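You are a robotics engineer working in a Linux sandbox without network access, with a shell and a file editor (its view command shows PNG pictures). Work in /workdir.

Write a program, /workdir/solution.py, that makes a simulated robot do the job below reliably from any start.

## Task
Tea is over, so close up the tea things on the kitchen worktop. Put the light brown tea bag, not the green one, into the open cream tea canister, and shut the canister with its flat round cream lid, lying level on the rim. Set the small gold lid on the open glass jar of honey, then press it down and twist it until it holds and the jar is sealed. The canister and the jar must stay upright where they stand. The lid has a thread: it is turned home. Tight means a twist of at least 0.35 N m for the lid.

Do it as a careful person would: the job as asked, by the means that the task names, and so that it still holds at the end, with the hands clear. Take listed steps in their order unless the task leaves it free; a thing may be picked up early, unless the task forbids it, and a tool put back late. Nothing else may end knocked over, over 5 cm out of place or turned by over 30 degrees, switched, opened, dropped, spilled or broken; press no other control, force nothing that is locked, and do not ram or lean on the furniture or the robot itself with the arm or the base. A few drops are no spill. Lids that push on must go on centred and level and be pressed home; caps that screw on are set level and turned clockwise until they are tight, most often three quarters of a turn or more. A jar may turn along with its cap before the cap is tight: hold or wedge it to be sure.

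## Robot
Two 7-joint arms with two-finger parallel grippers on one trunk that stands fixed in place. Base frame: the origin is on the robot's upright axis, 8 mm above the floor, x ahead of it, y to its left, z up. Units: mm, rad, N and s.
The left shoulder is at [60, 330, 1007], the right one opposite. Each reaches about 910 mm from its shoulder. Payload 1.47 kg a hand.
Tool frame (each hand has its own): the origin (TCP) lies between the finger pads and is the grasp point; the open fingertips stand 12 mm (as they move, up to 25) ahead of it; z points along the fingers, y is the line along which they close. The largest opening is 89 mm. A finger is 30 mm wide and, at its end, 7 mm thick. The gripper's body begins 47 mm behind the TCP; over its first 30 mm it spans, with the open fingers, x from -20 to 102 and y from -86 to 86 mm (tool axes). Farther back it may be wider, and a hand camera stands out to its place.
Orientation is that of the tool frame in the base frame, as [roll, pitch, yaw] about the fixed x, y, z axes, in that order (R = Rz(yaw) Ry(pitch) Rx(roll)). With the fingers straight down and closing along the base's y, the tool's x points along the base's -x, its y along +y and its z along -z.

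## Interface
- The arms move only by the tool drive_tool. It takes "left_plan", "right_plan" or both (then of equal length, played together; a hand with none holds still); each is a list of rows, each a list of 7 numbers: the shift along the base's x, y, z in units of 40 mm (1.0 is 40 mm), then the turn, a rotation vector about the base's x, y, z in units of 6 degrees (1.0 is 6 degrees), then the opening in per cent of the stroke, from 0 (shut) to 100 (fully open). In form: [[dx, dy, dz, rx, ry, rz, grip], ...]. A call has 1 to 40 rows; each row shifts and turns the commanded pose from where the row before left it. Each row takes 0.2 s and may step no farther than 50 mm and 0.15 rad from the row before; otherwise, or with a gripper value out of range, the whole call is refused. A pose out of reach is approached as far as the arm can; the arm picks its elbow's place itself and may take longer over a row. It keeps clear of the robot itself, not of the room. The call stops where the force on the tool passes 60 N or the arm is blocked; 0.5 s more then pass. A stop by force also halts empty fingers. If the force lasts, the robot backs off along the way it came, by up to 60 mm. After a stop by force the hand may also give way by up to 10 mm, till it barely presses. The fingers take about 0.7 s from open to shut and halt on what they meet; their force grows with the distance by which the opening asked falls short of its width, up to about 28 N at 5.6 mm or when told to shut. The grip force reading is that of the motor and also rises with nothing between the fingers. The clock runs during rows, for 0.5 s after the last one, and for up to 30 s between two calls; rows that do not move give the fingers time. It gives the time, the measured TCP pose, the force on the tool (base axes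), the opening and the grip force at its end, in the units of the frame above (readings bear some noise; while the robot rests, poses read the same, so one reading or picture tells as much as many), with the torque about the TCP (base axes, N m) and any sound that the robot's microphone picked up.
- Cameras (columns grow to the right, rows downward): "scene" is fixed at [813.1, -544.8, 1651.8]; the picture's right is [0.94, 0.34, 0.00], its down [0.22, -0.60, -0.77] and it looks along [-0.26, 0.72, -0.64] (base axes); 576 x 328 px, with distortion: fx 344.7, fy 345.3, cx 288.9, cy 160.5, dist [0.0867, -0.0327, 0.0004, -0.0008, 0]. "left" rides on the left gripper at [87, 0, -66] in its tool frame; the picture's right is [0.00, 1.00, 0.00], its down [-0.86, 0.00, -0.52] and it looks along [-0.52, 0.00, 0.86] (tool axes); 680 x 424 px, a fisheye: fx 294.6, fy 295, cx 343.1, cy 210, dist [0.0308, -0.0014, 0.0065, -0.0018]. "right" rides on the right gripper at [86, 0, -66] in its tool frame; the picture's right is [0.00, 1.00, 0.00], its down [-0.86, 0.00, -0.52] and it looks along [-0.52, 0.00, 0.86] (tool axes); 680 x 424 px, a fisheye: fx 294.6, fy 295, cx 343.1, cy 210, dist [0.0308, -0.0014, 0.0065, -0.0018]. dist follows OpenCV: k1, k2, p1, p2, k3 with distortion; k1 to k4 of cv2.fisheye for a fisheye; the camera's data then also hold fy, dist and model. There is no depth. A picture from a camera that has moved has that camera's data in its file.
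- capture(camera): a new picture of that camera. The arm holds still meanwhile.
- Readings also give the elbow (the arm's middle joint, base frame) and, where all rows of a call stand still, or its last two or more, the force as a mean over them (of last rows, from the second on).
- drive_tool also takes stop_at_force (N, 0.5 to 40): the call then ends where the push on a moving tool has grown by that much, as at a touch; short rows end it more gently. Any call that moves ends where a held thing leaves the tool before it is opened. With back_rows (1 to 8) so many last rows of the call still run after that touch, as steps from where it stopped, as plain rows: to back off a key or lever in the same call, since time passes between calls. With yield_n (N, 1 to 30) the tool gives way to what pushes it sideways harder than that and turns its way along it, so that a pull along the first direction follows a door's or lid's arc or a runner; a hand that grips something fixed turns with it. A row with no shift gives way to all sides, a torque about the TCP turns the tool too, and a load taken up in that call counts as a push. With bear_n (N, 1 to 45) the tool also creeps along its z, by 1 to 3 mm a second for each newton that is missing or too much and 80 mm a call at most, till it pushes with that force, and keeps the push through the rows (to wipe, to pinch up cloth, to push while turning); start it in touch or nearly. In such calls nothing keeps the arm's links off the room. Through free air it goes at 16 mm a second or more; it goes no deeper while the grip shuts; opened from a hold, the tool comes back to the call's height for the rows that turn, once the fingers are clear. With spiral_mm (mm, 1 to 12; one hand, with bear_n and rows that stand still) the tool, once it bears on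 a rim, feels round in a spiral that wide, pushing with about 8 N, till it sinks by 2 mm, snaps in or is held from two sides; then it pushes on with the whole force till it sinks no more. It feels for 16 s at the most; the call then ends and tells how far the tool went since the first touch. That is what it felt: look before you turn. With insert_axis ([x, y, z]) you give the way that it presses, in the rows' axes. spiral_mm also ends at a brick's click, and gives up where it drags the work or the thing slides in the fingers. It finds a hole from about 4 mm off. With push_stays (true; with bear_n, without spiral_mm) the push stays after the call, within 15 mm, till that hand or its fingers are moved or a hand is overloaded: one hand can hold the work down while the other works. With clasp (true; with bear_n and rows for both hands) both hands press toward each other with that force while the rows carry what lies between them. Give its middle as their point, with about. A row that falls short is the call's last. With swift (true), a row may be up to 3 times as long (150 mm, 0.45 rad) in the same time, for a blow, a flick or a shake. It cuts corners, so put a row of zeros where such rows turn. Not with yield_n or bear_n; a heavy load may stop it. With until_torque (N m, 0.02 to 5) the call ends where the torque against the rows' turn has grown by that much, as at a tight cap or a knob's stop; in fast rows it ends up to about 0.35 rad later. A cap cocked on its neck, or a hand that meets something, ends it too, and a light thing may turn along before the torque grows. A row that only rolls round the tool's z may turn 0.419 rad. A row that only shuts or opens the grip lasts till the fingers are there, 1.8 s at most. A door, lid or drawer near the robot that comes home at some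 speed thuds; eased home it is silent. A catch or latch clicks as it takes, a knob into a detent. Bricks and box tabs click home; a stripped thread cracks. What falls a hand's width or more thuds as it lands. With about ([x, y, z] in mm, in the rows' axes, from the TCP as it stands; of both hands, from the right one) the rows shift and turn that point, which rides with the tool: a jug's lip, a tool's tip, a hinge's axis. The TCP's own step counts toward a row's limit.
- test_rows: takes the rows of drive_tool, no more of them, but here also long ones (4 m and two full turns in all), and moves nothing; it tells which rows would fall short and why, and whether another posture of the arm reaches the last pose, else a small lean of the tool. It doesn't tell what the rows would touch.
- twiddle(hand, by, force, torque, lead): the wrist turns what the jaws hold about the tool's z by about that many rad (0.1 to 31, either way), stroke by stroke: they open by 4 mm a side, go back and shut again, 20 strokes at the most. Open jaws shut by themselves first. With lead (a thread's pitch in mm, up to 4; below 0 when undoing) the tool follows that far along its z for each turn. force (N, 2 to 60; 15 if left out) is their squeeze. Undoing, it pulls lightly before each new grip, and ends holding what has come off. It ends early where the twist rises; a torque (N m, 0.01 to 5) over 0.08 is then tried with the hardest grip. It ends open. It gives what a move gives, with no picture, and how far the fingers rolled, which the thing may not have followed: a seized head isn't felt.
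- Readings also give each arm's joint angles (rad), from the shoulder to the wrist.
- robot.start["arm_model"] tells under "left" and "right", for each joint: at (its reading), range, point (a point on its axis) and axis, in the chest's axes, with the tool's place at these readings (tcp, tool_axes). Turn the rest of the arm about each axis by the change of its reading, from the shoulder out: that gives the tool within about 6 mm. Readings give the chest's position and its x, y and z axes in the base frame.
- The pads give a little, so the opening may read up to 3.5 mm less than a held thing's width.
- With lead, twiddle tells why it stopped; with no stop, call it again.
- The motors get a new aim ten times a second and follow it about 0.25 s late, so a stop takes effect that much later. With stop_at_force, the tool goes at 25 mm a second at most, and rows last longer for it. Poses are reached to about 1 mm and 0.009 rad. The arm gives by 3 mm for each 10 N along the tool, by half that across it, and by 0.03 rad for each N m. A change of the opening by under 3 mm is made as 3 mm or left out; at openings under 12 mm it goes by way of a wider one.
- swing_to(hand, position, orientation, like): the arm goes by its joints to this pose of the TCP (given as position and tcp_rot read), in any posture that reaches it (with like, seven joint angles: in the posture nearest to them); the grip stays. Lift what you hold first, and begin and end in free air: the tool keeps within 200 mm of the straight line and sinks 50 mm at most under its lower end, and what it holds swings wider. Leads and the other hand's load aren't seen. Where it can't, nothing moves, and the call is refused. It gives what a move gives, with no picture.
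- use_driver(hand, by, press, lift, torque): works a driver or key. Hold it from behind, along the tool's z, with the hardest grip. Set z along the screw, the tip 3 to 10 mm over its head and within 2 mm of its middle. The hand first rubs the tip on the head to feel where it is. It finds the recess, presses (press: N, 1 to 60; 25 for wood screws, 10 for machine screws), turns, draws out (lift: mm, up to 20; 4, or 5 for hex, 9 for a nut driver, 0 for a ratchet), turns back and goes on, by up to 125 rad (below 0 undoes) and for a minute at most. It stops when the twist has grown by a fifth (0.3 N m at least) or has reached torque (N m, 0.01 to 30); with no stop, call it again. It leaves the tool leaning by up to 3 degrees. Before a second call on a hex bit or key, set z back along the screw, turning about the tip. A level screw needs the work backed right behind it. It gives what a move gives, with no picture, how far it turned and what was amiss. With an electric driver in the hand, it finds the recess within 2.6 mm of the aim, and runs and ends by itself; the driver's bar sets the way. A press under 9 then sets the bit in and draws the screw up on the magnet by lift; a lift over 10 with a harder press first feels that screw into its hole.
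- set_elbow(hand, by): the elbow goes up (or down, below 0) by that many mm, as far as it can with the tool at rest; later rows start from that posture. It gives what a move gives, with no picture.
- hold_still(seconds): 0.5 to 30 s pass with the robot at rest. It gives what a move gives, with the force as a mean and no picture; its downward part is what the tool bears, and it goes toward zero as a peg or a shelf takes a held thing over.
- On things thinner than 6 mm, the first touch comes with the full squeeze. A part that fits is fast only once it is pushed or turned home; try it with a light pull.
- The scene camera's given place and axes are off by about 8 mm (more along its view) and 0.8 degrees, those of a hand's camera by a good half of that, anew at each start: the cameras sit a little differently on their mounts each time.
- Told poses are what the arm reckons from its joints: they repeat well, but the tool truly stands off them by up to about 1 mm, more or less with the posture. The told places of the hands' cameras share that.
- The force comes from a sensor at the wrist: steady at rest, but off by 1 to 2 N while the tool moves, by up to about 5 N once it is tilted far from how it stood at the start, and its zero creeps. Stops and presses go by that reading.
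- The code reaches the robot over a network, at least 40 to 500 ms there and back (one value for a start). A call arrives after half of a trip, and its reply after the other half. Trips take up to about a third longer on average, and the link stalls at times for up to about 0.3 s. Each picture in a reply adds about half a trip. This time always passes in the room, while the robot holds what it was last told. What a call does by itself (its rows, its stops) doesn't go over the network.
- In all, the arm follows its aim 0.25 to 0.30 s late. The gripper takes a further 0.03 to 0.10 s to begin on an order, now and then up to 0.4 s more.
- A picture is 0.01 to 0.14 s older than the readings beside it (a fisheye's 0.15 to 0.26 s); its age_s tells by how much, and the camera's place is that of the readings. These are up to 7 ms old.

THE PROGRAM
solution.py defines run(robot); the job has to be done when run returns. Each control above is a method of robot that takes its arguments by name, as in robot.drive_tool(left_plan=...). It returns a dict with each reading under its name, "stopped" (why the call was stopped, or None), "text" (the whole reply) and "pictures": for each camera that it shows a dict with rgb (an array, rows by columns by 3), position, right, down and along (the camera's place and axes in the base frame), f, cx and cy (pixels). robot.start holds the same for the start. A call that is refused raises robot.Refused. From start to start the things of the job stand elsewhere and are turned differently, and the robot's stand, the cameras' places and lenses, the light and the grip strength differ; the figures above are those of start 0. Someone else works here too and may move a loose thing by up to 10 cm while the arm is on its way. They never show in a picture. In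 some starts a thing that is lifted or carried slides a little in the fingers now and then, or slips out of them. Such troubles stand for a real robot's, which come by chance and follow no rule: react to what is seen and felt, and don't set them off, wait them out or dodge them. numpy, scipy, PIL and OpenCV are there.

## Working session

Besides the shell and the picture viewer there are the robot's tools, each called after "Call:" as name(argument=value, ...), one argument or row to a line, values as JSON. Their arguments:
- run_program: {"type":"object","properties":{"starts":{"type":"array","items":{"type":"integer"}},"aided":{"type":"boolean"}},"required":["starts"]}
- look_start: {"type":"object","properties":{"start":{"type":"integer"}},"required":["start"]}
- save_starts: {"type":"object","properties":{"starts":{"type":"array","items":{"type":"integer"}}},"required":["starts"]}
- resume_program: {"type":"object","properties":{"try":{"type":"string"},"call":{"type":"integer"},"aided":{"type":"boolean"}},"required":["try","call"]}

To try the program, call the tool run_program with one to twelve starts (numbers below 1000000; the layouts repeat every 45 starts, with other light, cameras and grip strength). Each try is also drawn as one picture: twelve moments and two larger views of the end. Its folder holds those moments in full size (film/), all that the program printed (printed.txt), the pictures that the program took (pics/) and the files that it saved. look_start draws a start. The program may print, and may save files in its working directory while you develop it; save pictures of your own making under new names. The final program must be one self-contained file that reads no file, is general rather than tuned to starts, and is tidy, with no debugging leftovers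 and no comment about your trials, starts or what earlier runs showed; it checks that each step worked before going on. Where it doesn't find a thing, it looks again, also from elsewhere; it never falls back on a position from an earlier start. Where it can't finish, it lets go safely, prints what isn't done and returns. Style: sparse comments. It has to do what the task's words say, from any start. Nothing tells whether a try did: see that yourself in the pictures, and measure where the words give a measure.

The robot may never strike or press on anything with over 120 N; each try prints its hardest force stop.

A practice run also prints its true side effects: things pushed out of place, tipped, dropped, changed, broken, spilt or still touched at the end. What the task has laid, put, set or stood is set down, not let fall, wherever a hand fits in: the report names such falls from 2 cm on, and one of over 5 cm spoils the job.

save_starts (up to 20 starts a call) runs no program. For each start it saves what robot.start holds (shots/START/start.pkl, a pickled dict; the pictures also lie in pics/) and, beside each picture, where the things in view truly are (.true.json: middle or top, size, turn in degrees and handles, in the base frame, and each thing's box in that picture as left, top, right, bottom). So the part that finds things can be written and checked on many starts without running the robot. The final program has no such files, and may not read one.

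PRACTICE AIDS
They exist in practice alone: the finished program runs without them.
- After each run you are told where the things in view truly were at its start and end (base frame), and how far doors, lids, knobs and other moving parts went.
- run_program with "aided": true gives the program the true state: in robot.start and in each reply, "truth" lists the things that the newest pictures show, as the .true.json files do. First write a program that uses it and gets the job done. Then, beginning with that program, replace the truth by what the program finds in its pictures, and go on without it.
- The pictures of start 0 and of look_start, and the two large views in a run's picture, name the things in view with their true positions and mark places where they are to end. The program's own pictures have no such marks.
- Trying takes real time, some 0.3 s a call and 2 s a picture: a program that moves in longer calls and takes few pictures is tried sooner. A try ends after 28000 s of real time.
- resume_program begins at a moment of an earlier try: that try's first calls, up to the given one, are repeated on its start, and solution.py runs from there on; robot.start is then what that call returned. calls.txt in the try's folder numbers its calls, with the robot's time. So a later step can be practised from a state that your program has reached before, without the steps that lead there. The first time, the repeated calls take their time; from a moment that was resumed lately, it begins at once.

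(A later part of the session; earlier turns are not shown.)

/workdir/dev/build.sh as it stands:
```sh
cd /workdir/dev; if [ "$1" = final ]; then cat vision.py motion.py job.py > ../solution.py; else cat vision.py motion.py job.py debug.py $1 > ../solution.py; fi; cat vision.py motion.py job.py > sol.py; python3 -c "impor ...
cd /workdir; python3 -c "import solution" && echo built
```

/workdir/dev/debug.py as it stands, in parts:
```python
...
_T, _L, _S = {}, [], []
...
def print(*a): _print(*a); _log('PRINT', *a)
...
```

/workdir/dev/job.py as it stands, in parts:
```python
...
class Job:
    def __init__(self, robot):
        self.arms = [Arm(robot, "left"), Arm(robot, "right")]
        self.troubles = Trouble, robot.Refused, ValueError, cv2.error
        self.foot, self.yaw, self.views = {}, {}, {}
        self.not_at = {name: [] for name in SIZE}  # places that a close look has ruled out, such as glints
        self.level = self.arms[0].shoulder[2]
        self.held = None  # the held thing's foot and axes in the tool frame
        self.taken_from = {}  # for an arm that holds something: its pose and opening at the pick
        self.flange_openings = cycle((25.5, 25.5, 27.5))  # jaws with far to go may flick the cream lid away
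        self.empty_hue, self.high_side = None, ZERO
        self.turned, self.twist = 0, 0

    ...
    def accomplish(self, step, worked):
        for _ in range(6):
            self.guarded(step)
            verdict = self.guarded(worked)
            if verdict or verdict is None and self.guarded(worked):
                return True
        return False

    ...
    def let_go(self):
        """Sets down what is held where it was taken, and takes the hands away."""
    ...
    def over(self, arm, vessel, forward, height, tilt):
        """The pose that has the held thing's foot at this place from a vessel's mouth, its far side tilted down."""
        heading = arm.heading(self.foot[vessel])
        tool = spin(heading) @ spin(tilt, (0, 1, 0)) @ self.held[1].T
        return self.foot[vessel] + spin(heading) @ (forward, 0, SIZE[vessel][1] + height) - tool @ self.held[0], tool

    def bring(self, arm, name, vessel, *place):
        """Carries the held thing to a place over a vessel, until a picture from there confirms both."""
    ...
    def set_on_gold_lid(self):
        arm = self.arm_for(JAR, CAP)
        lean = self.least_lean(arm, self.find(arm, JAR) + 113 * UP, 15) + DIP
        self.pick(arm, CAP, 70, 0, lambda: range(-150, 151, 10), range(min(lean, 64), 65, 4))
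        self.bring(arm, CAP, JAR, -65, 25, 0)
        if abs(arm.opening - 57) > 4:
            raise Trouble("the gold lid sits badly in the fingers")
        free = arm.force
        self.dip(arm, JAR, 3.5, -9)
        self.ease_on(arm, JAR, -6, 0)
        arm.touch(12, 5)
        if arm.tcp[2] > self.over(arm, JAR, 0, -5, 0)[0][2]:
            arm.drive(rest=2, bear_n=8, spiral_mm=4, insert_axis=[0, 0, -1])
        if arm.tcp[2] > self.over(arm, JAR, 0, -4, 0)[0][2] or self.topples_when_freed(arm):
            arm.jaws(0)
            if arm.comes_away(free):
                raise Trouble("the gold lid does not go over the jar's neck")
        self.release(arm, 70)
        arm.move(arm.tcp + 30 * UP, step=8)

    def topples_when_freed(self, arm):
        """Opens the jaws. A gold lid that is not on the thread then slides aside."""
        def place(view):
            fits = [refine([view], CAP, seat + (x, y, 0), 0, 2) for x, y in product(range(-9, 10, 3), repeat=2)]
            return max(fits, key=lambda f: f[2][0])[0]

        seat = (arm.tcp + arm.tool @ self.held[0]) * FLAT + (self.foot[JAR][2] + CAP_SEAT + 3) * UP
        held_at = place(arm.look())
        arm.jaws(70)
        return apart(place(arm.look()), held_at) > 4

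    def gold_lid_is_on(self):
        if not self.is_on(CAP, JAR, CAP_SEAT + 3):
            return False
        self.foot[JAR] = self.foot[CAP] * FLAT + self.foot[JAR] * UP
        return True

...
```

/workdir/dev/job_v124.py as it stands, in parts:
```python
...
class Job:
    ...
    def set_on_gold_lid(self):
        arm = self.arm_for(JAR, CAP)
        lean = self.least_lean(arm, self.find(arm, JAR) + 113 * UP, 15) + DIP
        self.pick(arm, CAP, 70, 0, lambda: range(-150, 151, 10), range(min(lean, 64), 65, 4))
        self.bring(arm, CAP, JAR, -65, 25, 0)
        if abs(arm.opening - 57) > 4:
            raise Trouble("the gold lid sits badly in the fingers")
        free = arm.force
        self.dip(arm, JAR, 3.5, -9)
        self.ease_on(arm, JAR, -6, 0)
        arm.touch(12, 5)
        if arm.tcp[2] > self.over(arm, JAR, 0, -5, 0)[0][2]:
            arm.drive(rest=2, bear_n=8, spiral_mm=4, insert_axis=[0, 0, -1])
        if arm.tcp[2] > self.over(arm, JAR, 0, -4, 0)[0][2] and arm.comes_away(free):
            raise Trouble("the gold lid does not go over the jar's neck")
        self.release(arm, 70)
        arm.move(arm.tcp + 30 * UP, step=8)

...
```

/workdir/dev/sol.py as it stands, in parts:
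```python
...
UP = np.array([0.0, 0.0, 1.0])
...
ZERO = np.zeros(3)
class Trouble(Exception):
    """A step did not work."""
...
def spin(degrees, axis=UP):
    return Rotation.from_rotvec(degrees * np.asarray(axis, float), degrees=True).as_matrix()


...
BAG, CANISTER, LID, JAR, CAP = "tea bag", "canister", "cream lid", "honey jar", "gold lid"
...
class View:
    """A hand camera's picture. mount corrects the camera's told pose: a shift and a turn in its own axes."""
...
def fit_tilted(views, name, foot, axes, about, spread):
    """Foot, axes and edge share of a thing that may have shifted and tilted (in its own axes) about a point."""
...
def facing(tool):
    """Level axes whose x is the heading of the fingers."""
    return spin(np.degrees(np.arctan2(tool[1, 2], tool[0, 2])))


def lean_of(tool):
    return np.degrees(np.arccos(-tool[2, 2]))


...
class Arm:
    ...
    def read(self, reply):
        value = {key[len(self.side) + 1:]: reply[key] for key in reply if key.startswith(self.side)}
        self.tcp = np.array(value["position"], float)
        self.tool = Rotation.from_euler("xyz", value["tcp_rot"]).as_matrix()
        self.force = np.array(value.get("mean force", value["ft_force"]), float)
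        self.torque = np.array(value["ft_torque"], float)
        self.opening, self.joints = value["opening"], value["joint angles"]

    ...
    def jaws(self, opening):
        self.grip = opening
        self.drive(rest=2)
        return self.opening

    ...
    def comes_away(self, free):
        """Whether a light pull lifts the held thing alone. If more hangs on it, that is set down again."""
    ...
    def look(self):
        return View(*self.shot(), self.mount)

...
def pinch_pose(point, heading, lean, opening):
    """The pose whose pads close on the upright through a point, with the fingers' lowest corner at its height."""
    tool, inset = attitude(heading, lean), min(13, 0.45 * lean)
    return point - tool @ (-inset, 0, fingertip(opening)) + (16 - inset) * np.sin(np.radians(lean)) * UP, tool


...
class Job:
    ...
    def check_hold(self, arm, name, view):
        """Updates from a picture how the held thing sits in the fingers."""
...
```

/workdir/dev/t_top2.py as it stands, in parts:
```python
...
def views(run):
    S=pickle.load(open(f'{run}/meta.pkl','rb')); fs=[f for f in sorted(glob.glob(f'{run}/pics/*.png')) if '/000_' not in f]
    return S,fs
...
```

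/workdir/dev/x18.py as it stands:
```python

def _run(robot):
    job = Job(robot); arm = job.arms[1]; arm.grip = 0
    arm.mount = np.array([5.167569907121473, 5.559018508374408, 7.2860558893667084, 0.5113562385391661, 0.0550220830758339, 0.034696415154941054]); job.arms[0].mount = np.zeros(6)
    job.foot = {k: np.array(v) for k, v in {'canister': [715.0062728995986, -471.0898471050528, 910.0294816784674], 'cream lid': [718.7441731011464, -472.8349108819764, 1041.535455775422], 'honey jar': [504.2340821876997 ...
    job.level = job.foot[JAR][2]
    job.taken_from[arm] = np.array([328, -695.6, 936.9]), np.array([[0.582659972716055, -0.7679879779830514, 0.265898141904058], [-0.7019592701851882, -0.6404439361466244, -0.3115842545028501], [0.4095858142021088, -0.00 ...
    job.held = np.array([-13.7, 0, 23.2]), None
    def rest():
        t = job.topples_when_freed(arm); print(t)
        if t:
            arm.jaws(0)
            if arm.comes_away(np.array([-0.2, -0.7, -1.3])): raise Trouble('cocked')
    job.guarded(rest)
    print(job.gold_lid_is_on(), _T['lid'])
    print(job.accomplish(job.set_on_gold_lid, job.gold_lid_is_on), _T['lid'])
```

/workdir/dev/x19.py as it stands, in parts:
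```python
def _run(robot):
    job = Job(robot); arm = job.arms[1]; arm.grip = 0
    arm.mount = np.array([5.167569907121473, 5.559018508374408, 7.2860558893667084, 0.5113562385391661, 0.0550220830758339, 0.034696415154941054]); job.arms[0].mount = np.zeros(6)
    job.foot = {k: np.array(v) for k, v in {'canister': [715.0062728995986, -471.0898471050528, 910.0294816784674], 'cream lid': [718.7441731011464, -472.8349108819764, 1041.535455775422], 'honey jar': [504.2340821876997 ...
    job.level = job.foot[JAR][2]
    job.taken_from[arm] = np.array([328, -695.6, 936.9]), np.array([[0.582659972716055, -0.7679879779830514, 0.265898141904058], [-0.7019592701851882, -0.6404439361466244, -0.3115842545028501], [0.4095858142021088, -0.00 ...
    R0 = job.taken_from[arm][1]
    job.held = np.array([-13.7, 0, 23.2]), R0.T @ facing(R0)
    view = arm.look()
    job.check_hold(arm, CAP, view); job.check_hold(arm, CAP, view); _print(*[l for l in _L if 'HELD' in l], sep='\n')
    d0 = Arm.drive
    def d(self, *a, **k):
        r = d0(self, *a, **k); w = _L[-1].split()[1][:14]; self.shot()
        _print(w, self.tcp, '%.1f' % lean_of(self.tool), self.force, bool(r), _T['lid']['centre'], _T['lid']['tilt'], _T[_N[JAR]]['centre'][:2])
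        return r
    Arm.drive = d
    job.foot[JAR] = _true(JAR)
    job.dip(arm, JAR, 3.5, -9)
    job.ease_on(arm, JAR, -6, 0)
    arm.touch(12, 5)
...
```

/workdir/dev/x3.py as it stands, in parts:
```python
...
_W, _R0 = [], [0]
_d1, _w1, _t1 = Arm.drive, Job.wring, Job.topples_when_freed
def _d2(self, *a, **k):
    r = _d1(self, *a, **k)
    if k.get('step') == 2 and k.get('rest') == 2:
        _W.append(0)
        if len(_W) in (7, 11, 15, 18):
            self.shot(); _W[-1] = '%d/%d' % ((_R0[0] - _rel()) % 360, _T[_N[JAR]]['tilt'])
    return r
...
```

Call:
resume_program(
  try="124_start221806",
  call=178,
  aided=true,
)

```text
start 221806: the program ran to its end; ended at 299 s after 23 calls; force stops 0; side effects: s clover honey jar/cap is still touched; picture: runs/147_start221806/film.png
truly, at the start (base frame, mm): breakfast tea bag middle [615.0, -384.0, 914.0], turned -50.0 degrees; tea canister middle [715.0, -470.0, 978.0], turned -50.0 degrees; tea canister lid middle [750.0, -310.0, 924.0], turned -50.0 degrees; clover honey jar middle [504.0, -610.0, 967.0], turned 160.0 degrees
truly, at the end (base frame, mm): breakfast tea bag middle [723.0, -472.0, 918.0], turned 78.0 degrees; tea canister middle [723.0, -473.0, 978.0], turned -51.0 degrees; tea canister lid middle [724.0, -473.0, 1051.0], turned -63.0 degrees; clover honey jar middle [503.0, -610.0, 967.0], turned 160.0 degrees; lid middle [502.0, -608.0, 1028.0], turned -33.0 degrees; large glass board middle [348.0, -687.0, 908.0], turned -50.0 degrees; white jug middle [635.0, -825.0, 1011.0], turned 30.0 degrees; white mug middle [797.0, -629.0, 990.0], turned -145.0 degrees; brown mug middle [776.0, -649.0, 1180.0], turned -120.0 degrees; grey mug middle [781.0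, -729.0, 1080.0], turned -45.0 degrees; mug tree middle [811.0, -684.0, 1081.0], turned -50.0 degrees; kitchen roll middle [524.0, -958.0, 1021.0], turned -50.0 degrees; small glass board middle [724.0, -372.0, 908.0], turned -50.0 degrees; desert magnet middle [316.0, -473.0, 706.0], turned -140.0 degrees
truly, parts that move: front right ring knob turns from 0 (shut) to 165 (open) degrees: 0 at the start, 0 to 0 on the way, 0 at the end; back right ring knob turns from 0 (shut) to 165 (open) degrees: 0 at the start, 0 to 0 on the way, 0 at the end; top oven dial turns from 0 (shut) to 200 (open) degrees: 0 at the start, 0 to 0 on the way, 0 at the end; kettle lid turns from 0 (shut) to 82 (open) degrees: -0 at the start, -0 to -0 on the way, -0 at the end; cutlery unit right drawer slides from 0 (shut) to 417 (open) mm: 0 at the start, 0 to 0 on the way, 0 at the end; cutlery unit left drawer slides from 0 (shut) to 417 (open) mm: 0 at the start, 0 to 0 on the way, 0 at the end
HELD gold lid [-14.8   0.   16.6] from [-13.7   0.   23.2] share 0.81 tilt -0.1 5 err [-0.4 -0.1 -1.9]
HELD gold lid [-14.7   0.   16.5] from [-14.8   0.   16.6] share 0.81 tilt -0.2 5 err [-0.4 -0.1 -1.8]
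d<move<dip<run [ 516.  -618.2 1065.2] 14.9 [-0.3 -0.5 -0.7] False [509.0, -613.0, 1054.0] 5 [504.0, -610.0]
d<move<dip<run [ 513.9 -616.8 1054.9] 15.0 [-0.2 -0.6 -0.9] False [507.0, -612.0, 1044.0] 4 [504.0, -610.0]
d<move<dip<run [ 515.9 -616.9 1053.7] 15.0 [-0.1 -0.4 -0.8] False [509.0, -612.0, 1043.0] 4 [504.0, -610.0]
d<move<dip<run [ 515.  -617.7 1054.6] 15.0 [-0.3 -0.5 -0.8] False [508.0, -613.0, 1044.0] 4 [504.0, -610.0]
d<touch<dip<ru [ 515.1 -618.  1041.6] 14.9 [ 0.  -0.6  0.3] True [508.0, -613.0, 1031.0] 5 [504.0, -610.0]
d<touch<dip<ru [ 515.2 -617.9 1041.6] 14.9 [-0.1 -0.4  0.3] True [508.0, -613.0, 1031.0] 5 [504.0, -610.0]
d<dip<run [ 514.9 -618.2 1042.1] 15.0 [-0.2 -0.7 -0.7] False [508.0, -613.0, 1032.0] 5 [504.0, -610.0]
d<ease_on<run [ 510.8 -614.7 1042.8] 15.0 [-0.1 -0.5 -0.6] False [504.0, -609.0, 1032.0] 4 [504.0, -610.0]
d<ease_on<run [ 507.9 -613.6 1040.1] 24.2 [-0.3 -0.5 -1.2] False [501.0, -608.0, 1031.0] 7 [504.0, -610.0]
d<touch<run [ 508.1 -613.8 1037.4] 24.5 [-0.2 -0.6 -0.6] True [502.0, -609.0, 1029.0] 7 [504.0, -610.0]
d<touch<run [ 507.9 -613.2 1036.6] 24.5 [ 0.  -0.8 -0.2] True [502.0, -608.0, 1028.0] 7 [503.0, -610.0]
```

```bash
cd /workdir/dev; sed -n 45,57p vision.py; sed -n 128,196p vision.py; cat capset.py
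```

```text
RING = np.array([ahead(a) for a in range(0, 360, 5)])
SIDES = np.repeat(RING[::18], 15, axis=0)
SQUARE = 22.3 * SIDES + np.tile(np.linspace(-19, 19, 15), 4)[:, None] * np.cross(UP, SIDES)

# Outline, its outward normals, its height over the foot, and 1 if brighter inside, -1 if darker, 0 if either.
EDGES = {
    BAG: [(SQUARE, SIDES, 5, 0)],
    CANISTER: [(48.3 * RING, RING, 135, 1), (45.5 * RING, RING, 135, -1)],
    LID: [(49.5 * RING, RING, 21, 1)],
    JAR: [(29.2 * RING, RING, 96.5, 1), (24.7 * RING, RING, 96.5, -1)],
    CAP: [(28.6 * RING, RING, 15, 1)],
}
CORNERS = {LID: [(46, 26), (49.7, 22), (49.8, 11.3)], CAP: [(27, 15), (28.7, 13), (29, 0)]}  # radius, height

def fit(views, trace, start, spread, reaches=(5, 3, 2)):
    """Fits the numbers from which trace(numbers, view) gives edges (points, tangents, signs) to the pictures.

    Returns them with each picture's share of edge points that lie on an edge.
    """
    numbers = np.array(start, float)
    for reach in reaches:
        marks = [nearest_edges(view, *trace(numbers, view), reach) for view in views]

        def misses(x):
            return np.array([((view.project(trace(x, view)[0]) - goals) * normals).sum(1)
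                             for view, (goals, normals, _, _) in zip(views, marks)])

        strength, seen = (np.array([mark[i] for mark in marks]) for i in (2, 3))
        for _ in range(4):
            miss = misses(numbers)
            trust = strength / np.hypot(1, 4 * miss / reach)
            slopes = [((misses(numbers + d) - miss) * trust).ravel() / 1e-3 for d in 1e-3 * np.eye(len(numbers))]
            numbers -= np.linalg.lstsq(np.vstack([np.transpose(slopes), np.diag(1 / np.array(spread))]),
                                       np.r_[(miss * trust).ravel(), (numbers - start) / spread], rcond=None)[0]
    return numbers, (strength * (np.abs(misses(numbers)) < 1.3)).sum(1) / np.maximum(seen.sum(1), 24)


def nearest_edges(view, points, tangents, signs, reach):
    """For each edge point: the picture's edge across from it, the normal, that edge's strength, whether in view."""
    offsets = np.arange(-reach - 1, reach + 1.01, 0.1)
    pixels = view.project(points)
    normals = unit(view.project(points + 0.1 * tangents) - pixels + 1e-9)[:, ::-1] * (-1, 1)
    rgb, free = view.sample(pixels[:, None] + normals[:, None] * offsets[:, None])
    drop = -np.gradient(cv2.GaussianBlur(rgb, (31, 1), 5), 0.1, axis=1)
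    edge = np.where(signs[:, None], signs[:, None] * drop[..., 1], np.sqrt((drop ** 2).mean(2))).clip(0)
    edge *= (edge >= np.roll(edge, 1, 1)) & (edge > np.roll(edge, -1, 1)) & (np.abs(offsets) <= reach)
    best = (edge * np.exp(-(offsets / reach) ** 2)).argmax(1)
    seen = free.min(1)
    return pixels + normals * offsets[best, None], normals, seen * (edge[range(len(best)), best] / 4).clip(0, 1), seen


def calibrate(shots):
    """Finds how the camera sits on its mount from the outlines of the fingers."""
    views = [View(*shot) for shot in shots]
    tcp = np.mean([(v.tcp - v.eye) @ v.axes for v in views], axis=0)
    tool = np.mean([v.axes.T @ v.tool for v in views], axis=0)
    finger = np.vstack([np.linspace(a, b, 9) for a, b in FINGER_EDGES])
    along = np.repeat([unit(np.subtract(a, b)) for a, b in FINGER_EDGES], 9, axis=0)

    def trace(mount, view):
        points = finger + (0, view.opening / 2, fingertip(view.opening))
        points, tangents = np.vstack([points, points * (1, -1, 1)]), np.vstack([along, along * (-1, 1, -1)])
        to_room = spin(1, mount[3:]) @ view.axes.T
        return view.eye + (tcp + points @ tool.T - mount[:3]) @ to_room, tangents @ tool.T @ to_room, -np.ones(90)

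    shifts, contrast = np.array(list(product(range(-12, 13), range(-12, 13), range(-24, 25, 2))), float), 0
    for view in views:
        points, tangents, signs = trace(np.zeros(6), view)
        normals = nearest_edges(view, points, tangents, signs, 1)[1]
        pixels = view.project(points - (shifts @ view.axes.T)[:, None])
        outside, inside = (view.sample(pixels + d * normals)[0].sum(2) + 30 for d in (2, -2))
        contrast += np.log(outside / inside).clip(-0.7, 0.7).mean(1)
    mount, shares = fit(views, trace, [*shifts[contrast.argmax()], 0, 0, 0], [9, 9, 9, 0.7, 0.7, 0.7], (4, 2, 1.5))
    if shares.mean() < 0.5:
        raise Trouble("a hand camera does not show its fingers")
    return mount


def worktop_height(pairs):
    """The height of the plane on which pairs of pictures agree best."""
    def agreement(height):
        total = 0
import os,re,sol
from fin import *
from multiprocessing import Pool
cv2.setNumThreads(1)
def build():
    S=[]
    for p in sorted(glob.glob('/workdir/runs/*/meta.pkl')):
        run=os.path.dirname(p); m=pickle.load(open(p,'rb')); fs=[f for f in sorted(glob.glob(run+'/pics/*.png')) if '/000_' not in f]
        if len(m)!=len(fs) or not m or 'foot' not in m[0]: continue
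        for i,e in enumerate(m):
            if 'bring<set_on_gold' in e['tag'] and 'reach_for' in m[i-1]['tag'] and abs(e['opening']-57)<4:
                tool=m[i-1]['R']; lean=lean_of(tool); tcp,t0=pinch_pose(ZERO,0,lean,70); h=((-tcp-2.8*UP)@t0,tool.T@facing(tool))
                t=e['truth'].get('lid'); true=None if not t else (np.array(t['centre'])-e['p'])@e['R']-7.5*h[1][:,2]
                if true is not None and np.linalg.norm(true-h[0])>25: true=None
                e['cam']['rgb']=cv2.imread(fs[i])[:,:,::-1].copy(); S.append((run[14:],(e['cam'],e['p'],e['R'],e['opening'],e['mount']),h,true))
    for run,pk,c in (('096_start1503',194,203),('096_start3422',128,137)):
        t=Try(run); tool=t.view(pk).tool; tcp,t0=pinch_pose(ZERO,0,lean_of(tool),70); h=((-tcp-2.8*UP)@t0,tool.T@facing(tool))
        S.append((run,(*t.shot(c,57),t.mount['right']),h,np.array([-11.2,0,15])-7.5*h[1][:,2]))
    pickle.dump(S,open('capset.pkl','wb'))
if not os.path.exists('capset.pkl'): build()
S=pickle.load(open('capset.pkl','rb'))
E0=sol.edges
def variant(a):
    kind,rows,r,z=a
    def ed(name,foot,axes,view):
        top=(foot+(r*RING+z*UP)@axes.T,np.cross(UP,RING)@axes.T,np.zeros(72,int))
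        return E0(name,foot,axes,view) if kind=='sil' else top if kind=='top' else [np.concatenate(p) for p in zip(top,E0(name,foot,axes,view))]
    sol.edges=ed; out=[]
    for n,shot,h,true in S:
        v=View(*shot)
        if rows<50:
            cv2.circle(v.free[3:-rows],(int(v.lens['cx']),int(v.lens['cy'])),int(1.1*v.lens['f']),1,-1); v.hide_fingers()
        out.append((hold(v,h)[0]-(h[0] if true is None else true))@h[1])
    return a,np.array(out)
if __name__=='__main__':
    K=np.array([s[3] is not None for s in S]); d=np.array([(s[3]-s[2][0])@s[2][1] for s in S if s[3] is not None])
    print(len(S),K.sum(),'true-nominal',d.mean(0),d.std(0),d.min(0),d.max(0))
    for a,o in Pool(2).imap(variant,[('both',50,27.8,15),('both',20,27.8,15),('both',20,28,14.3),('both',20,28,15)]):
        print(a,'aided',o[K].mean(0)[::2],o[K].std(0)[::2],np.abs(o[K]).max(0)[::2],'unaided',o[~K].mean(0)[::2],o[~K].std(0)[::2],np.abs(o[~K]).max(0)[::2],[S[i][0] for i in np.where(np.abs(o).max(1)>3.5)[0]][:8])
```

```bash
cd /workdir/dev; grep -n "^def edges" -A18 vision.py; grep -n "^def close_edges" -A9 vision.py; cat fin.py | head -30; cat > capt.py <<'E'
import pickle,glob,os,numpy as np,sol
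from sol import *
np.set_printoptions(precision=1,suppress=True,linewidth=200)
cv2.setNumThreads(1)
S=[(n,shot,h,0) for n,shot,h,t in pickle.load(open('capset.pkl','rb'))]
def load(run,i):
    m=pickle.load(open(run+'/meta.pkl','rb')); fs=[f for f in sorted(glob.glob(run+'/pics/*.png')) if '/000_' not in f]
    e=m[i]; return (dict(e['cam'],rgb=cv2.imread(fs[i])[:,:,::-1].copy()),e['p'],e['R'],e['opening'],e['mount'])
ON=[]
for run in sorted(glob.glob('/workdir/runs/140_*')):
    m=pickle.load(open(run+'/meta.pkl','rb'))
    i=[i for i,e in enumerate(m) if 'bring<set_on_gold' in e['tag']][0]
    tool=m[i-1]['R']; tcp,t0=pinch_pose(ZERO,0,lean_of(tool),70); h=((-tcp-2.8*UP)@t0,tool.T@facing(tool))
    ON.append((run[14:],load(run,[i for i,e in enumerate(m) if 'topples' in e['tag']][0]),h,0))
import json
m=pickle.load(open('/workdir/runs/136_start221806/meta.pkl','rb')); s=[s for s in m if 'reach_for<pick<set_on' in s['tag']][-1]
def other(f,tcp):
    j=json.load(open(f+'.json')); cam=dict(s['cam']); cam.update({k:j[k] for k in ('position','right','down','along')}); cam['rgb']=cv2.imread(f+'.png')[:,:,::-1].copy()
    A=lambda c:np.array([c[k] for k in ('right','down','along')]).T
    R=A(cam)@A(s['cam']).T@s['R']; tcp=np.array(cam['position'])+R@s['R'].T@(s['p']-s['cam']['position'])
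    return (f[14:],(cam,tcp,R,57,s['mount']),(np.array([-13.7,0,23.2]),s['R'].T@facing(s['R'])),-5)
BAD=[other('/workdir/runs/124_start221806/pics/207_right',0),other('/workdir/runs/124_start221806/pics/211_right',0),other('/workdir/runs/139_start221806/pics/229_right',0)]
def hold(v,h,spread,guesses,pivot=(0,0,8)):
    foot,axes=v.tcp+v.tool@h[0],v.tool@h[1]; about,fits=foot+axes@pivot,[]
    for *shift,droop in product(*guesses):
        turn,shift=spin(droop,axes[:,1]),axes@shift
        fits.append(fit_tilted([v],CAP,about+shift+turn@(foot-about),turn@axes,about+shift,spread))
    return [(*((f-foot)@axes)[::2],-np.degrees(np.arcsin(a[2,0])),100*sh) for f,a,sh in fits]
def prof(e):
    v=View(*e[1]); out=[]
    for d in range(-9,10,3):
        out.append(max(hold(v,e[2],(2,0.2,2,0.1,0.3),((0,-5,5),(0,),(0,-4,4,8),(d,))),key=lambda f:f[3]))
    return e[0],np.array(out)
if __name__=='__main__':
    from multiprocessing import Pool
    print(len(S))
    for n,o in Pool(2).imap(prof,BAD+S[-2:]+S[:-2:20]+ON[:5]): print(n[-22:],o[:,3].round().astype(int),o[o[:,3].argmax()][:3])
E
python3 capt.py
```

```text
258:def edges(name, foot, axes, view):
259-    if name in CORNERS:  # the gold lid mirrors the hand, so it may be darker than what lies around it
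260-        return *lid_edges(name, foot, axes, view.eye), np.full(len(RING), int(name == LID))
261-    parts = [(foot + (outline + height * UP) @ axes.T, np.cross(UP, normals) @ axes.T, np.full(len(outline), sign))
262-             for outline, normals, height, sign in EDGES[name]]
263-    return [np.concatenate(p) for p in zip(*parts)]
264-
265-
266-def close_edges(name, foot, axes, view):
267-    """From close by, the gold lid's top is clearer than its outline."""
268-    top = foot + (28 * RING + 15 * UP) @ axes.T, np.cross(UP, RING) @ axes.T, np.zeros(len(RING), int)
269-    outline = edges(name, foot, axes, view)
270-    return [np.concatenate(p) for p in zip(top, outline)] if name == CAP else outline
271-
272-
273-def refine(views, name, foot, yaw, play=3.0):
274-    """Foot, yaw and edge shares of an upright thing; play is how freely its height may change."""
275-    x, shares = fit(views, lambda x, view: edges(name, x[:3], spin(x[3]), view),
276-                    [*foot, yaw], [10, 10, play, 10 if name == BAG else 0.01])
266:def close_edges(name, foot, axes, view):
267-    """From close by, the gold lid's top is clearer than its outline."""
268-    top = foot + (28 * RING + 15 * UP) @ axes.T, np.cross(UP, RING) @ axes.T, np.zeros(len(RING), int)
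269-    outline = edges(name, foot, axes, view)
270-    return [np.concatenate(p) for p in zip(top, outline)] if name == CAP else outline
271-
272-
273-def refine(views, name, foot, yaw, play=3.0):
274-    """Foot, yaw and edge shares of an upright thing; play is how freely its height may change."""
275-    x, shares = fit(views, lambda x, view: edges(name, x[:3], spin(x[3]), view),
import json,pickle,glob,sys
from PIL import Image
from sol import *
np.set_printoptions(precision=1,suppress=True,linewidth=200)
A=lambda c: np.array([c[n] for n in ('right','down','along')],float).T
class Try:
    def __init__(s,run):
        s.st=pickle.load(open('/workdir/shots/%s/start.pkl'%run.split('start')[1],'rb'))
        fs=[f for f in sorted(glob.glob(f'/workdir/runs/{run}/pics/*.png')) if '/000_' not in f]
        s.f=dict(zip([int(l.split()[0]) for l in open(f'/workdir/runs/{run}/calls.txt') if 'capture' in l],fs))
        k=list(s.f); s.mount={side:calibrate([s.shot(c,o) for c,o in zip(ks,(88.7,88.7,40))]) for side,ks in (('left',k[:3]),('right',k[3:6]))}
    def shot(s,call,opening):
        f=s.f[call]; side=f.split('_')[-1][:-4]; c0=s.st['pictures'][side]; R=Rotation.from_euler('xyz',s.st[side+'_tcp_rot']).as_matrix()
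        c=json.load(open(f[:-3]+'json')); c['rgb']=np.array(Image.open(f).convert('RGB'))
        tool=A(c)@A(c0).T@R; tool=Rotation.from_matrix(tool).as_matrix()
        return c,np.array(c['position'])+tool@R.T@(np.array(s.st[side+'_position'])-c0['position']),tool,opening
    def view(s,call,opening=88.7): return View(*s.shot(call,opening),s.mount[s.f[call].split('_')[-1][:-4]])
def crop(v,poses,name=CAP):
    c=v.project(poses[0][0]+poses[0][1][:,2]*10); x0,y0=np.int32(c)-(105,105); y0=min(y0,424-210); Z=2
    im=cv2.resize(v.lens['rgb'][y0:y0+210,x0:x0+210,::-1],None,fx=Z,fy=Z)
    for (f,a),col in zip(poses,((0,255,0),(255,0,0),(0,0,255))):
        for p in v.project(edges(name,f,a,v)[0]): cv2.circle(im,tuple(np.int32((p-(x0,y0)+.5)*Z).tolist()),1,col,-1)
    return im
class Fake: pass
def hold(v,held,name=CAP):
    j=Job.__new__(Job); j.held=held; a=Fake(); a.tcp,a.tool,a.opening=v.tcp,v.tool,v.opening; j.check_hold(a,name,v); return j.held
if __name__=='__main__':
  ims=[]
  for run,pk,calls in (('096_start1503',194,(203,207)),('096_start3422',128,(137,141))):
    t=Try(run); tool=t.view(pk).tool; held=(np.array([-14.5,0,22]),tool.T@facing(tool)); h0=held
133
t221806/pics/207_right [73 67 94 87 75 78 70] [-3.1  6.7 -2.8]
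t221806/pics/211_right [76 65 93 83 64 73 69] [-3.1  6.5 -2.9]
t221806/pics/229_right [58 79 82 68 63 77 66] [-4.8  9.2 -3. ]
096_start1503 [73 73 88 91 83 88 78] [ 0.4 -0.2  0. ]
096_start3422 [69 69 77 83 81 83 92] [-2.7 -2.   8.9]
022_start1 [64 69 81 97 76 66 66] [-2.8  2.7 -0.2]
037_start46 [67 73 71 92 95 81 81] [-0.2 -1.5  3. ]
045_start232 [75 79 92 90 90 88 91] [-0.2  1.2 -2.9]
053_start292 [69 71 86 91 86 79 84] [-0.6 -1.2  0.3]
071_start352 [65 73 71 97 86 81 83] [-0.4 -0.3 -0. ]
073_start420 [68 74 80 89 82 85 87] [ 0.7 -0.1 -0.1]
087_start439 [86 92 98 99 97 99 98] [ 1.2  0.8 -0.1]
140_start111061 [63 68 73 92 88 68 71] [-0.5 -1.5 -0.1]
140_start721 [66 76 77 95 87 70 87] [-1.7  1.  -0. ]
140_start757 [60 73 81 96 81 75 84] [ 0.4 -0.5  0.1]
140_start766 [70 73 81 91 86 74 78] [ 0.2 -0.6 -0.1]
140_start802 [68 78 70 93 90 86 88] [-0.  -0.7 -0. ]
```

```bash
cd /workdir/dev; cat > capt2.py <<'E'
from capt import *
def one(e):
    v=View(*e[1]); j=Job.__new__(Job); j.held=e[2]; j.check_hold(v,CAP,v); return (j.held[0]-e[2][0])@e[2][1]
from multiprocessing import Pool
A=BAD+S+ON
D=np.array(Pool(2).map(one,A)); n=np.linalg.norm(D,axis=1)
print(np.percentile(n,(50,75,90)))
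for i in np.argsort(-n)[:14]: print(A[i][0][-22:],D[i],'%.1f'%n[i])
E
python3 capt2.py; cd ../runs; cat 0[5-9]*/log.txt 1[0-3]*/log.txt | grep "HELD tea" | python3 -c "
import sys,re,numpy as np
d=[]
for l in sys.stdin:
    a=re.findall(r'\[(.*?)\]',l); d.append(np.linalg.norm(np.array(a[0].split(),float)-np.array(a[1].split(),float)))
print(len(d),np.round(sorted(d)[-12:],1))"
```

```text
[1.  1.5 2.5]
024_start1 [-5.2 -0.1 10.3] 11.6
t221806/pics/229_right [-5.3 -0.1  8.6] 10.1
t221806/pics/207_right [-3.6 -0.1  5.9] 7.0
t221806/pics/211_right [-3.7 -0.1  5.6] 6.7
028_start42 [-2.3  0.3  4.2] 4.8
040_start98 [-3.1 -0.1  2.4] 3.9
022_start1 [-2.8  0.2  2.7] 3.9
140_start811 [-3.4 -0.1  1.8] 3.8
045_start229 [-2.6  0.2  2.5] 3.6
073_start422 [ 2.8 -0.   1.7] 3.2
086_start430 [-2.6 -0.   1.5] 3.0
037_start31 [-0.9 -0.1  2.7] 2.8
040_start98 [-1.5 -0.   2.1] 2.6
086_start426 [ 1.9 -0.2  1.7] 2.5
78 [1.5 1.6 1.7 1.7 1.7 1.8 1.8 2.  2.  2.8 3.3 5.2]
```

```bash
cd /workdir/dev; python3 - <<'E'
s=open('job.py').read()
a=s.index("    def topples_when_freed"); b=s.index("    def gold_lid_is_on")
s=s[:a]+s[b:]
s=s.replace('''        if arm.tcp[2] > self.over(arm, JAR, 0, -4, 0)[0][2] or self.topples_when_freed(arm):
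            arm.jaws(0)
            if arm.comes_away(free):
                raise Trouble("the gold lid does not go over the jar's neck")
''','''        if arm.tcp[2] > self.over(arm, JAR, 0, -4, 0)[0][2] and arm.comes_away(free):
            raise Trouble("the gold lid does not go over the jar's neck")
''')
s=s.replace('''        self.bring(arm, CAP, JAR, -65, 25, 0)
        if abs(arm.opening - 57) > 4:
''','''        as_taken = self.held[0]
        self.bring(arm, CAP, JAR, -65, 25, 0)
        if abs(arm.opening - 57) > 4 or np.linalg.norm(self.held[0] - as_taken) > next(self.slide_limits):
''')
s=s.replace('''        self.empty_hue, self.high_side''','''        self.slide_limits = cycle((4.5, 4.5, 15))  # a gold lid that has slid may also have tilted unseen
        self.empty_hue, self.high_side''')
open('job.py','w').write(s)
s=open('x18.py').read()
a=s.index("    job.held = np.array([-13.7")
s=s[:a]+'''    R0 = job.taken_from[arm][1]
    job.held = np.array([-13.7, 0, 23.2]), R0.T @ facing(R0)
    job.views[JAR] = [arm.look()]; job.yaw[JAR] = 0
    def once(name, f):
        def g(*a): delattr(job, name); return f(*a)
        setattr(job, name, g)
    once('find', lambda *a: job.foot[JAR]); once('pick', lambda *a: None)
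    print(job.accomplish(job.set_on_gold_lid, job.gold_lid_is_on), _T['lid'])
    print(job.accomplish(job.tighten_gold_lid, job.jar_is_sealed), [l[11:] for l in _L if 'CALL wring' in l])
    job.let_go()
'''
open('x18.py','w').write(s)
s=open('x3.py').read()
a=s.index("def _t2"); b=s.index("def _run")
s=s[:a]+"Arm.drive, Job.wring = _d2, _w2\n"+s[b:]
s=s.replace("_d1, _w1, _t1 = Arm.drive, Job.wring, Job.topples_when_freed","_d1, _w1 = Arm.drive, Job.wring").replace("(7, 11, 15, 18)","(7, 17)")
open('x3.py','w').write(s)
E
sh build.sh x18.py
```

```text
built
```

Call:
resume_program(
  try="124_start221806",
  call=178,
  aided=true,
)

```text
start 221806: the program ran to its end; ended at 663 s after 239 calls; force stops 0; side effects: none; picture: runs/148_start221806/film.png
truly, at the start (base frame, mm): breakfast tea bag middle [615.0, -384.0, 914.0], turned -50.0 degrees; tea canister middle [715.0, -470.0, 978.0], turned -50.0 degrees; tea canister lid middle [750.0, -310.0, 924.0], turned -50.0 degrees; clover honey jar middle [504.0, -610.0, 967.0], turned 160.0 degrees
truly, at the end (base frame, mm): tea canister middle [723.0, -473.0, 978.0], turned -51.0 degrees; tea canister lid middle [724.0, -473.0, 1051.0], turned -63.0 degrees; clover honey jar middle [497.0, -602.0, 967.0], turned 154.0 degrees; lid middle [497.0, -602.0, 1020.0], turned 51.0 degrees
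Trouble: the gold lid sits badly in the fingers
True {'name': 'lid', 'centre': [501.0, -607.0, 1023.0], 'size': [58.0, 57.0, 15.0], 'yaw': -33.0, 'tilt': 0, 'foot_top_z': [1015.0, 1030.0]}
True ['9:31', '12.5:42']
```

```bash
cd /workdir/dev; sh build.sh x3.py
```

```text
built
```

Call:
run_program(
  starts=[811,111061,937,946,982,991,1027,1036,1072,1081],
  aided=true,
)

```text
start 811: the program ran to its end; ended at 371 s after 207 calls; force stops 0; side effects: none; picture: runs/149_start811/film.png
truly, at the start (base frame, mm): breakfast tea bag middle [615.0, -384.0, 914.0], turned -50.0 degrees; tea canister middle [715.0, -470.0, 978.0], turned -50.0 degrees; tea canister lid middle [750.0, -310.0, 924.0], turned -50.0 degrees; clover honey jar middle [504.0, -610.0, 967.0], turned 160.0 degrees
truly, at the end (base frame, mm): breakfast tea bag middle [615.0, -384.0, 914.0], turned -50.0 degrees; tea canister middle [715.0, -470.0, 978.0], turned -50.0 degrees; tea canister lid middle [750.0, -310.0, 924.0], turned -50.0 degrees; clover honey jar middle [518.0, -607.0, 967.0], turned 142.0 degrees; lid middle [518.0, -607.0, 1020.0], turned 41.0 degrees
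truly, parts that move: front right ring knob turns from 0 (shut) to 165 (open) degrees: 0 at the start, 0 to 0 on the way, 0 at the end; back right ring knob turns from 0 (shut) to 165 (open) degrees: 0 at the start, 0 to 0 on the way, 0 at the end; top oven dial turns from 0 (shut) to 200 (open) degrees: 0 at the start, 0 to 0 on the way, 0 at the end
 w9 246: 263/0 n9 0.29; w12.5 269: 271/0 270/0 n23 0.39;True turn 270.0 moved 16

start 111061: the program ran to its end; ended at 358 s after 229 calls; force stops 0; side effects: none; picture: runs/149_start111061/film.png
truly, at the start (base frame, mm): breakfast tea bag middle [615.0, -384.0, 914.0], turned -50.0 degrees; tea canister middle [715.0, -470.0, 978.0], turned -50.0 degrees; tea canister lid middle [750.0, -310.0, 924.0], turned -50.0 degrees; clover honey jar middle [504.0, -610.0, 967.0], turned 160.0 degrees
truly, at the end (base frame, mm): breakfast tea bag middle [615.0, -384.0, 914.0], turned -50.0 degrees; tea canister middle [715.0, -470.0, 978.0], turned -50.0 degrees; tea canister lid middle [750.0, -310.0, 924.0], turned -50.0 degrees; clover honey jar middle [502.0, -610.0, 967.0], turned 146.0 degrees; lid middle [502.0, -610.0, 1020.0], turned 46.0 degrees
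truly, parts that move: front right ring knob turns from 0 (shut) to 165 (open) degrees: 0 at the start, 0 to 0 on the way, 0 at the end; back right ring knob turns from 0 (shut) to 165 (open) degrees: 0 at the start, 0 to 0 on the way, 0 at the end; top oven dial turns from 0 (shut) to 200 (open) degrees: 0 at the start, 0 to 0 on the way, 0 at the end
 w9 245: 260/0 266/0 n23 0.31; w12.5 266: 266/1 267/2 n23 0.40;True turn 267.0 moved 1

start 937: the program ran to its end; ended at 440 s after 237 calls; force stops 0; side effects: none; picture: runs/149_start937/film.png
truly, at the start (base frame, mm): breakfast tea bag middle [578.0, -369.0, 919.0], turned -47.0 degrees; tea canister middle [681.0, -450.0, 983.0], turned -47.0 degrees; tea canister lid middle [708.0, -288.0, 928.0], turned -47.0 degrees; clover honey jar middle [496.0, -667.0, 972.0], turned -79.0 degrees; lid middle [304.0, -691.0, 923.0], turned -47.0 degrees; large glass board middle [326.0, -685.0, 913.0], turned -47.0 degrees
truly, at the end (base frame, mm): breakfast tea bag middle [578.0, -369.0, 919.0], turned -47.0 degrees; tea canister middle [681.0, -450.0, 983.0], turned -47.0 degrees; tea canister lid middle [708.0, -288.0, 928.0], turned -47.0 degrees; clover honey jar middle [494.0, -662.0, 972.0], turned -88.0 degrees; lid middle [494.0, -662.0, 1024.0], turned 56.0 degrees
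truly, parts that move: front right ring knob turns from 0 (shut) to 165 (open) degrees: 0 at the start, 0 to 0 on the way, 0 at the end; top oven dial turns from 0 (shut) to 200 (open) degrees: 0 at the start, 0 to 0 on the way, 0 at the end; dial turns from 0 (shut) to 355 (open) degrees: 0 at the start, 0 to 0 on the way, 0 at the end
 w9 262: 271/0 271/1 n23 0.32; w12.5 270: 271/0 271/1 n23 0.38;True turn 271.0 moved 3

start 946: the program ran to its end; ended at 378 s after 223 calls; force stops 0; side effects: none; picture: runs/149_start946/film.png
truly, at the start (base frame, mm): breakfast tea bag middle [615.0, -384.0, 914.0], turned -50.0 degrees; tea canister middle [715.0, -470.0, 978.0], turned -50.0 degrees; tea canister lid middle [750.0, -310.0, 924.0], turned -50.0 degrees; clover honey jar middle [504.0, -610.0, 967.0], turned 160.0 degrees
truly, at the end (base frame, mm): breakfast tea bag middle [615.0, -384.0, 914.0], turned -50.0 degrees; tea canister middle [715.0, -470.0, 978.0], turned -50.0 degrees; tea canister lid middle [750.0, -310.0, 924.0], turned -50.0 degrees; clover honey jar middle [500.0, -605.0, 967.0], turned 153.0 degrees; lid middle [500.0, -605.0, 1020.0], turned 51.0 degrees
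truly, parts that move: front right ring knob turns from 0 (shut) to 165 (open) degrees: 0 at the start, 0 to 0 on the way, 0 at the end; back right ring knob turns from 0 (shut) to 165 (open) degrees: 0 at the start, 0 to 0 on the way, 0 at the end; top oven dial turns from 0 (shut) to 200 (open) degrees: 0 at the start, 0 to 0 on the way, 0 at the end
 w9 264: 270/1 270/0 n23 0.31; w12.5 270: 270/1 270/1 n23 0.42;True turn 270.0 moved 5

start 982: the program ran to its end; ended at 418 s after 258 calls; force stops 0; side effects: none; picture: runs/149_start982/film.png
truly, at the start (base frame, mm): breakfast tea bag middle [578.0, -369.0, 919.0], turned -47.0 degrees; tea canister middle [681.0, -450.0, 983.0], turned -47.0 degrees; tea canister lid middle [708.0, -288.0, 928.0], turned -47.0 degrees; clover honey jar middle [496.0, -667.0, 972.0], turned -79.0 degrees
truly, at the end (base frame, mm): breakfast tea bag middle [578.0, -369.0, 919.0], turned -47.0 degrees; tea canister middle [681.0, -450.0, 983.0], turned -47.0 degrees; tea canister lid middle [708.0, -288.0, 928.0], turned -47.0 degrees; clover honey jar middle [488.0, -664.0, 972.0], turned -86.0 degrees; lid middle [488.0, -664.0, 1024.0], turned 58.0 degrees
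truly, parts that move: front right ring knob turns from 0 (shut) to 165 (open) degrees: 0 at the start, 0 to 0 on the way, 0 at the end; top oven dial turns from 0 (shut) to 200 (open) degrees: 0 at the start, 0 to 0 on the way, 0 at the end; kettle lid turns from 0 (shut) to 82 (open) degrees: -0 at the start, -0 to -0 on the way, -0 at the end; cutlery unit right drawer slides from 0 (shut) to 417 (open) mm: 0 at the start, 0 to 0 on the way, 0 at the end; dial turns from 0 (shut) to 355 (open) degrees: 0 at the start, 0 to 0 on the way, 0 at the end
 w9 270: 270/1 271/2 n23 0.31; w12.5 271: 270/1 270/3 n23 0.40;True turn 270.0 moved 7

start 991: the program ran to its end; ended at 355 s after 232 calls; force stops 0; side effects: none; picture: runs/149_start991/film.png
truly, at the start (base frame, mm): breakfast tea bag middle [615.0, -384.0, 914.0], turned -50.0 degrees; tea canister middle [715.0, -470.0, 978.0], turned -50.0 degrees; tea canister lid middle [750.0, -310.0, 924.0], turned -50.0 degrees; clover honey jar middle [504.0, -610.0, 967.0], turned 160.0 degrees
truly, at the end (base frame, mm): breakfast tea bag middle [615.0, -384.0, 914.0], turned -50.0 degrees; tea canister middle [715.0, -470.0, 978.0], turned -50.0 degrees; tea canister lid middle [750.0, -310.0, 924.0], turned -50.0 degrees; clover honey jar middle [495.0, -601.0, 967.0], turned 157.0 degrees; lid middle [495.0, -601.0, 1020.0], turned 54.0 degrees
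truly, parts that move: front right ring knob turns from 0 (shut) to 165 (open) degrees: 0 at the start, 0 to 0 on the way, 0 at the end; back right ring knob turns from 0 (shut) to 165 (open) degrees: 0 at the start, 0 to 0 on the way, 0 at the end; top oven dial turns from 0 (shut) to 200 (open) degrees: 0 at the start, 0 to 0 on the way, 0 at the end
 w9 267: 270/1 270/2 n23 0.31; w12.5 271: 270/1 270/2 n23 0.40;True turn 270.0 moved 11

start 1027: the program ran to its end; ended at 384 s after 227 calls; force stops 1, the hardest at 61 N; side effects: none; picture: runs/149_start1027/film.png
truly, at the start (base frame, mm): breakfast tea bag middle [578.0, -369.0, 919.0], turned -47.0 degrees; tea canister middle [681.0, -450.0, 983.0], turned -47.0 degrees; tea canister lid middle [708.0, -288.0, 928.0], turned -47.0 degrees; clover honey jar middle [496.0, -667.0, 972.0], turned -79.0 degrees; lid middle [304.0, -691.0, 923.0], turned -47.0 degrees; large glass board middle [326.0, -685.0, 913.0], turned -47.0 degrees
truly, at the end (base frame, mm): breakfast tea bag middle [578.0, -369.0, 919.0], turned -47.0 degrees; tea canister middle [681.0, -450.0, 983.0], turned -47.0 degrees; tea canister lid middle [708.0, -288.0, 928.0], turned -47.0 degrees; clover honey jar middle [494.0, -661.0, 972.0], turned -98.0 degrees; lid middle [494.0, -661.0, 1024.0], turned 47.0 degrees
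truly, parts that move: front right ring knob turns from 0 (shut) to 165 (open) degrees: 0 at the start, 0 to 0 on the way, 0 at the end; top oven dial turns from 0 (shut) to 200 (open) degrees: 0 at the start, 0 to 0 on the way, 0 at the end
 w9 259: 268/0 270/0 n23 0.31; w12.5 270: 270/1 271/3 n23 0.40;True turn 271.0 moved 3

start 1036: the program ran to its end; ended at 348 s after 212 calls; force stops 0; side effects: none; picture: runs/149_start1036/film.png
truly, at the start (base frame, mm): breakfast tea bag middle [615.0, -384.0, 914.0], turned -50.0 degrees; tea canister middle [715.0, -470.0, 978.0], turned -50.0 degrees; tea canister lid middle [750.0, -310.0, 924.0], turned -50.0 degrees; clover honey jar middle [504.0, -610.0, 967.0], turned 160.0 degrees; lid middle [326.0, -692.0, 918.0], turned -50.0 degrees; large glass board middle [348.0, -687.0, 908.0], turned -50.0 degrees
truly, at the end (base frame, mm): breakfast tea bag middle [615.0, -384.0, 914.0], turned -50.0 degrees; tea canister middle [715.0, -470.0, 978.0], turned -50.0 degrees; tea canister lid middle [750.0, -310.0, 924.0], turned -50.0 degrees; clover honey jar middle [517.0, -612.0, 967.0], turned 124.0 degrees; lid middle [517.0, -612.0, 1020.0], turned 21.0 degrees
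truly, parts that move: front right ring knob turns from 0 (shut) to 165 (open) degrees: 0 at the start, 0 to 0 on the way, 0 at the end; back right ring knob turns from 0 (shut) to 165 (open) degrees: 0 at the start, 0 to 0 on the way, 0 at the end; top oven dial turns from 0 (shut) to 200 (open) degrees: 0 at the start, 0 to 0 on the way, 0 at the end
 w9 245: 262/0 n14 0.28; w12.5 270: 270/1 271/2 n23 0.39;True turn 271.0 moved 14

start 1072: the program ran to its end; ended at 373 s after 244 calls; force stops 0; side effects: none; picture: runs/149_start1072/film.png
truly, at the start (base frame, mm): breakfast tea bag middle [578.0, -369.0, 919.0], turned -47.0 degrees; tea canister middle [681.0, -450.0, 983.0], turned -47.0 degrees; tea canister lid middle [708.0, -288.0, 928.0], turned -47.0 degrees; clover honey jar middle [496.0, -667.0, 972.0], turned -79.0 degrees
truly, at the end (base frame, mm): breakfast tea bag middle [578.0, -369.0, 919.0], turned -47.0 degrees; tea canister middle [681.0, -450.0, 983.0], turned -47.0 degrees; tea canister lid middle [708.0, -288.0, 928.0], turned -47.0 degrees; clover honey jar middle [491.0, -657.0, 972.0], turned -89.0 degrees; lid middle [491.0, -657.0, 1024.0], turned 55.0 degrees
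truly, parts that move: front right ring knob turns from 0 (shut) to 165 (open) degrees: 0 at the start, 0 to 0 on the way, 0 at the end; top oven dial turns from 0 (shut) to 200 (open) degrees: 0 at the start, 0 to 0 on the way, 0 at the end; kettle lid turns from 0 (shut) to 82 (open) degrees: -0 at the start, -0 to -0 on the way, -0 at the end; cutlery unit right drawer slides from 0 (shut) to 417 (open) mm: 0 at the start, 0 to 0 on the way, 0 at the end
 w9 269: 270/2 270/3 n23 0.30; w12.5 271: 270/1 270/1 n23 0.40;True turn 270.0 moved 9

start 1081: the program ran to its end; ended at 342 s after 222 calls; force stops 0; side effects: none; picture: runs/149_start1081/film.png
truly, at the start (base frame, mm): breakfast tea bag middle [616.0, -384.0, 914.0], turned -50.0 degrees; tea canister middle [715.0, -470.0, 978.0], turned -50.0 degrees; tea canister lid middle [750.0, -310.0, 924.0], turned -50.0 degrees; clover honey jar middle [504.0, -610.0, 967.0], turned 161.0 degrees
truly, at the end (base frame, mm): breakfast tea bag middle [616.0, -384.0, 914.0], turned -50.0 degrees; tea canister middle [715.0, -470.0, 978.0], turned -50.0 degrees; tea canister lid middle [750.0, -310.0, 924.0], turned -50.0 degrees; clover honey jar middle [500.0, -605.0, 967.0], turned 150.0 degrees; lid middle [500.0, -605.0, 1020.0], turned 48.0 degrees
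truly, parts that move: front right ring knob turns from 0 (shut) to 165 (open) degrees: 0 at the start, 0 to 0 on the way, 0 at the end; back right ring knob turns from 0 (shut) to 165 (open) degrees: 0 at the start, 0 to 0 on the way, 0 at the end; top oven dial turns from 0 (shut) to 200 (open) degrees: 0 at the start, 0 to 0 on the way, 0 at the end
 w9 260: 270/1 269/1 n23 0.30; w12.5 270: 269/1 270/1 n23 0.38;True turn 269.0 moved 4
```

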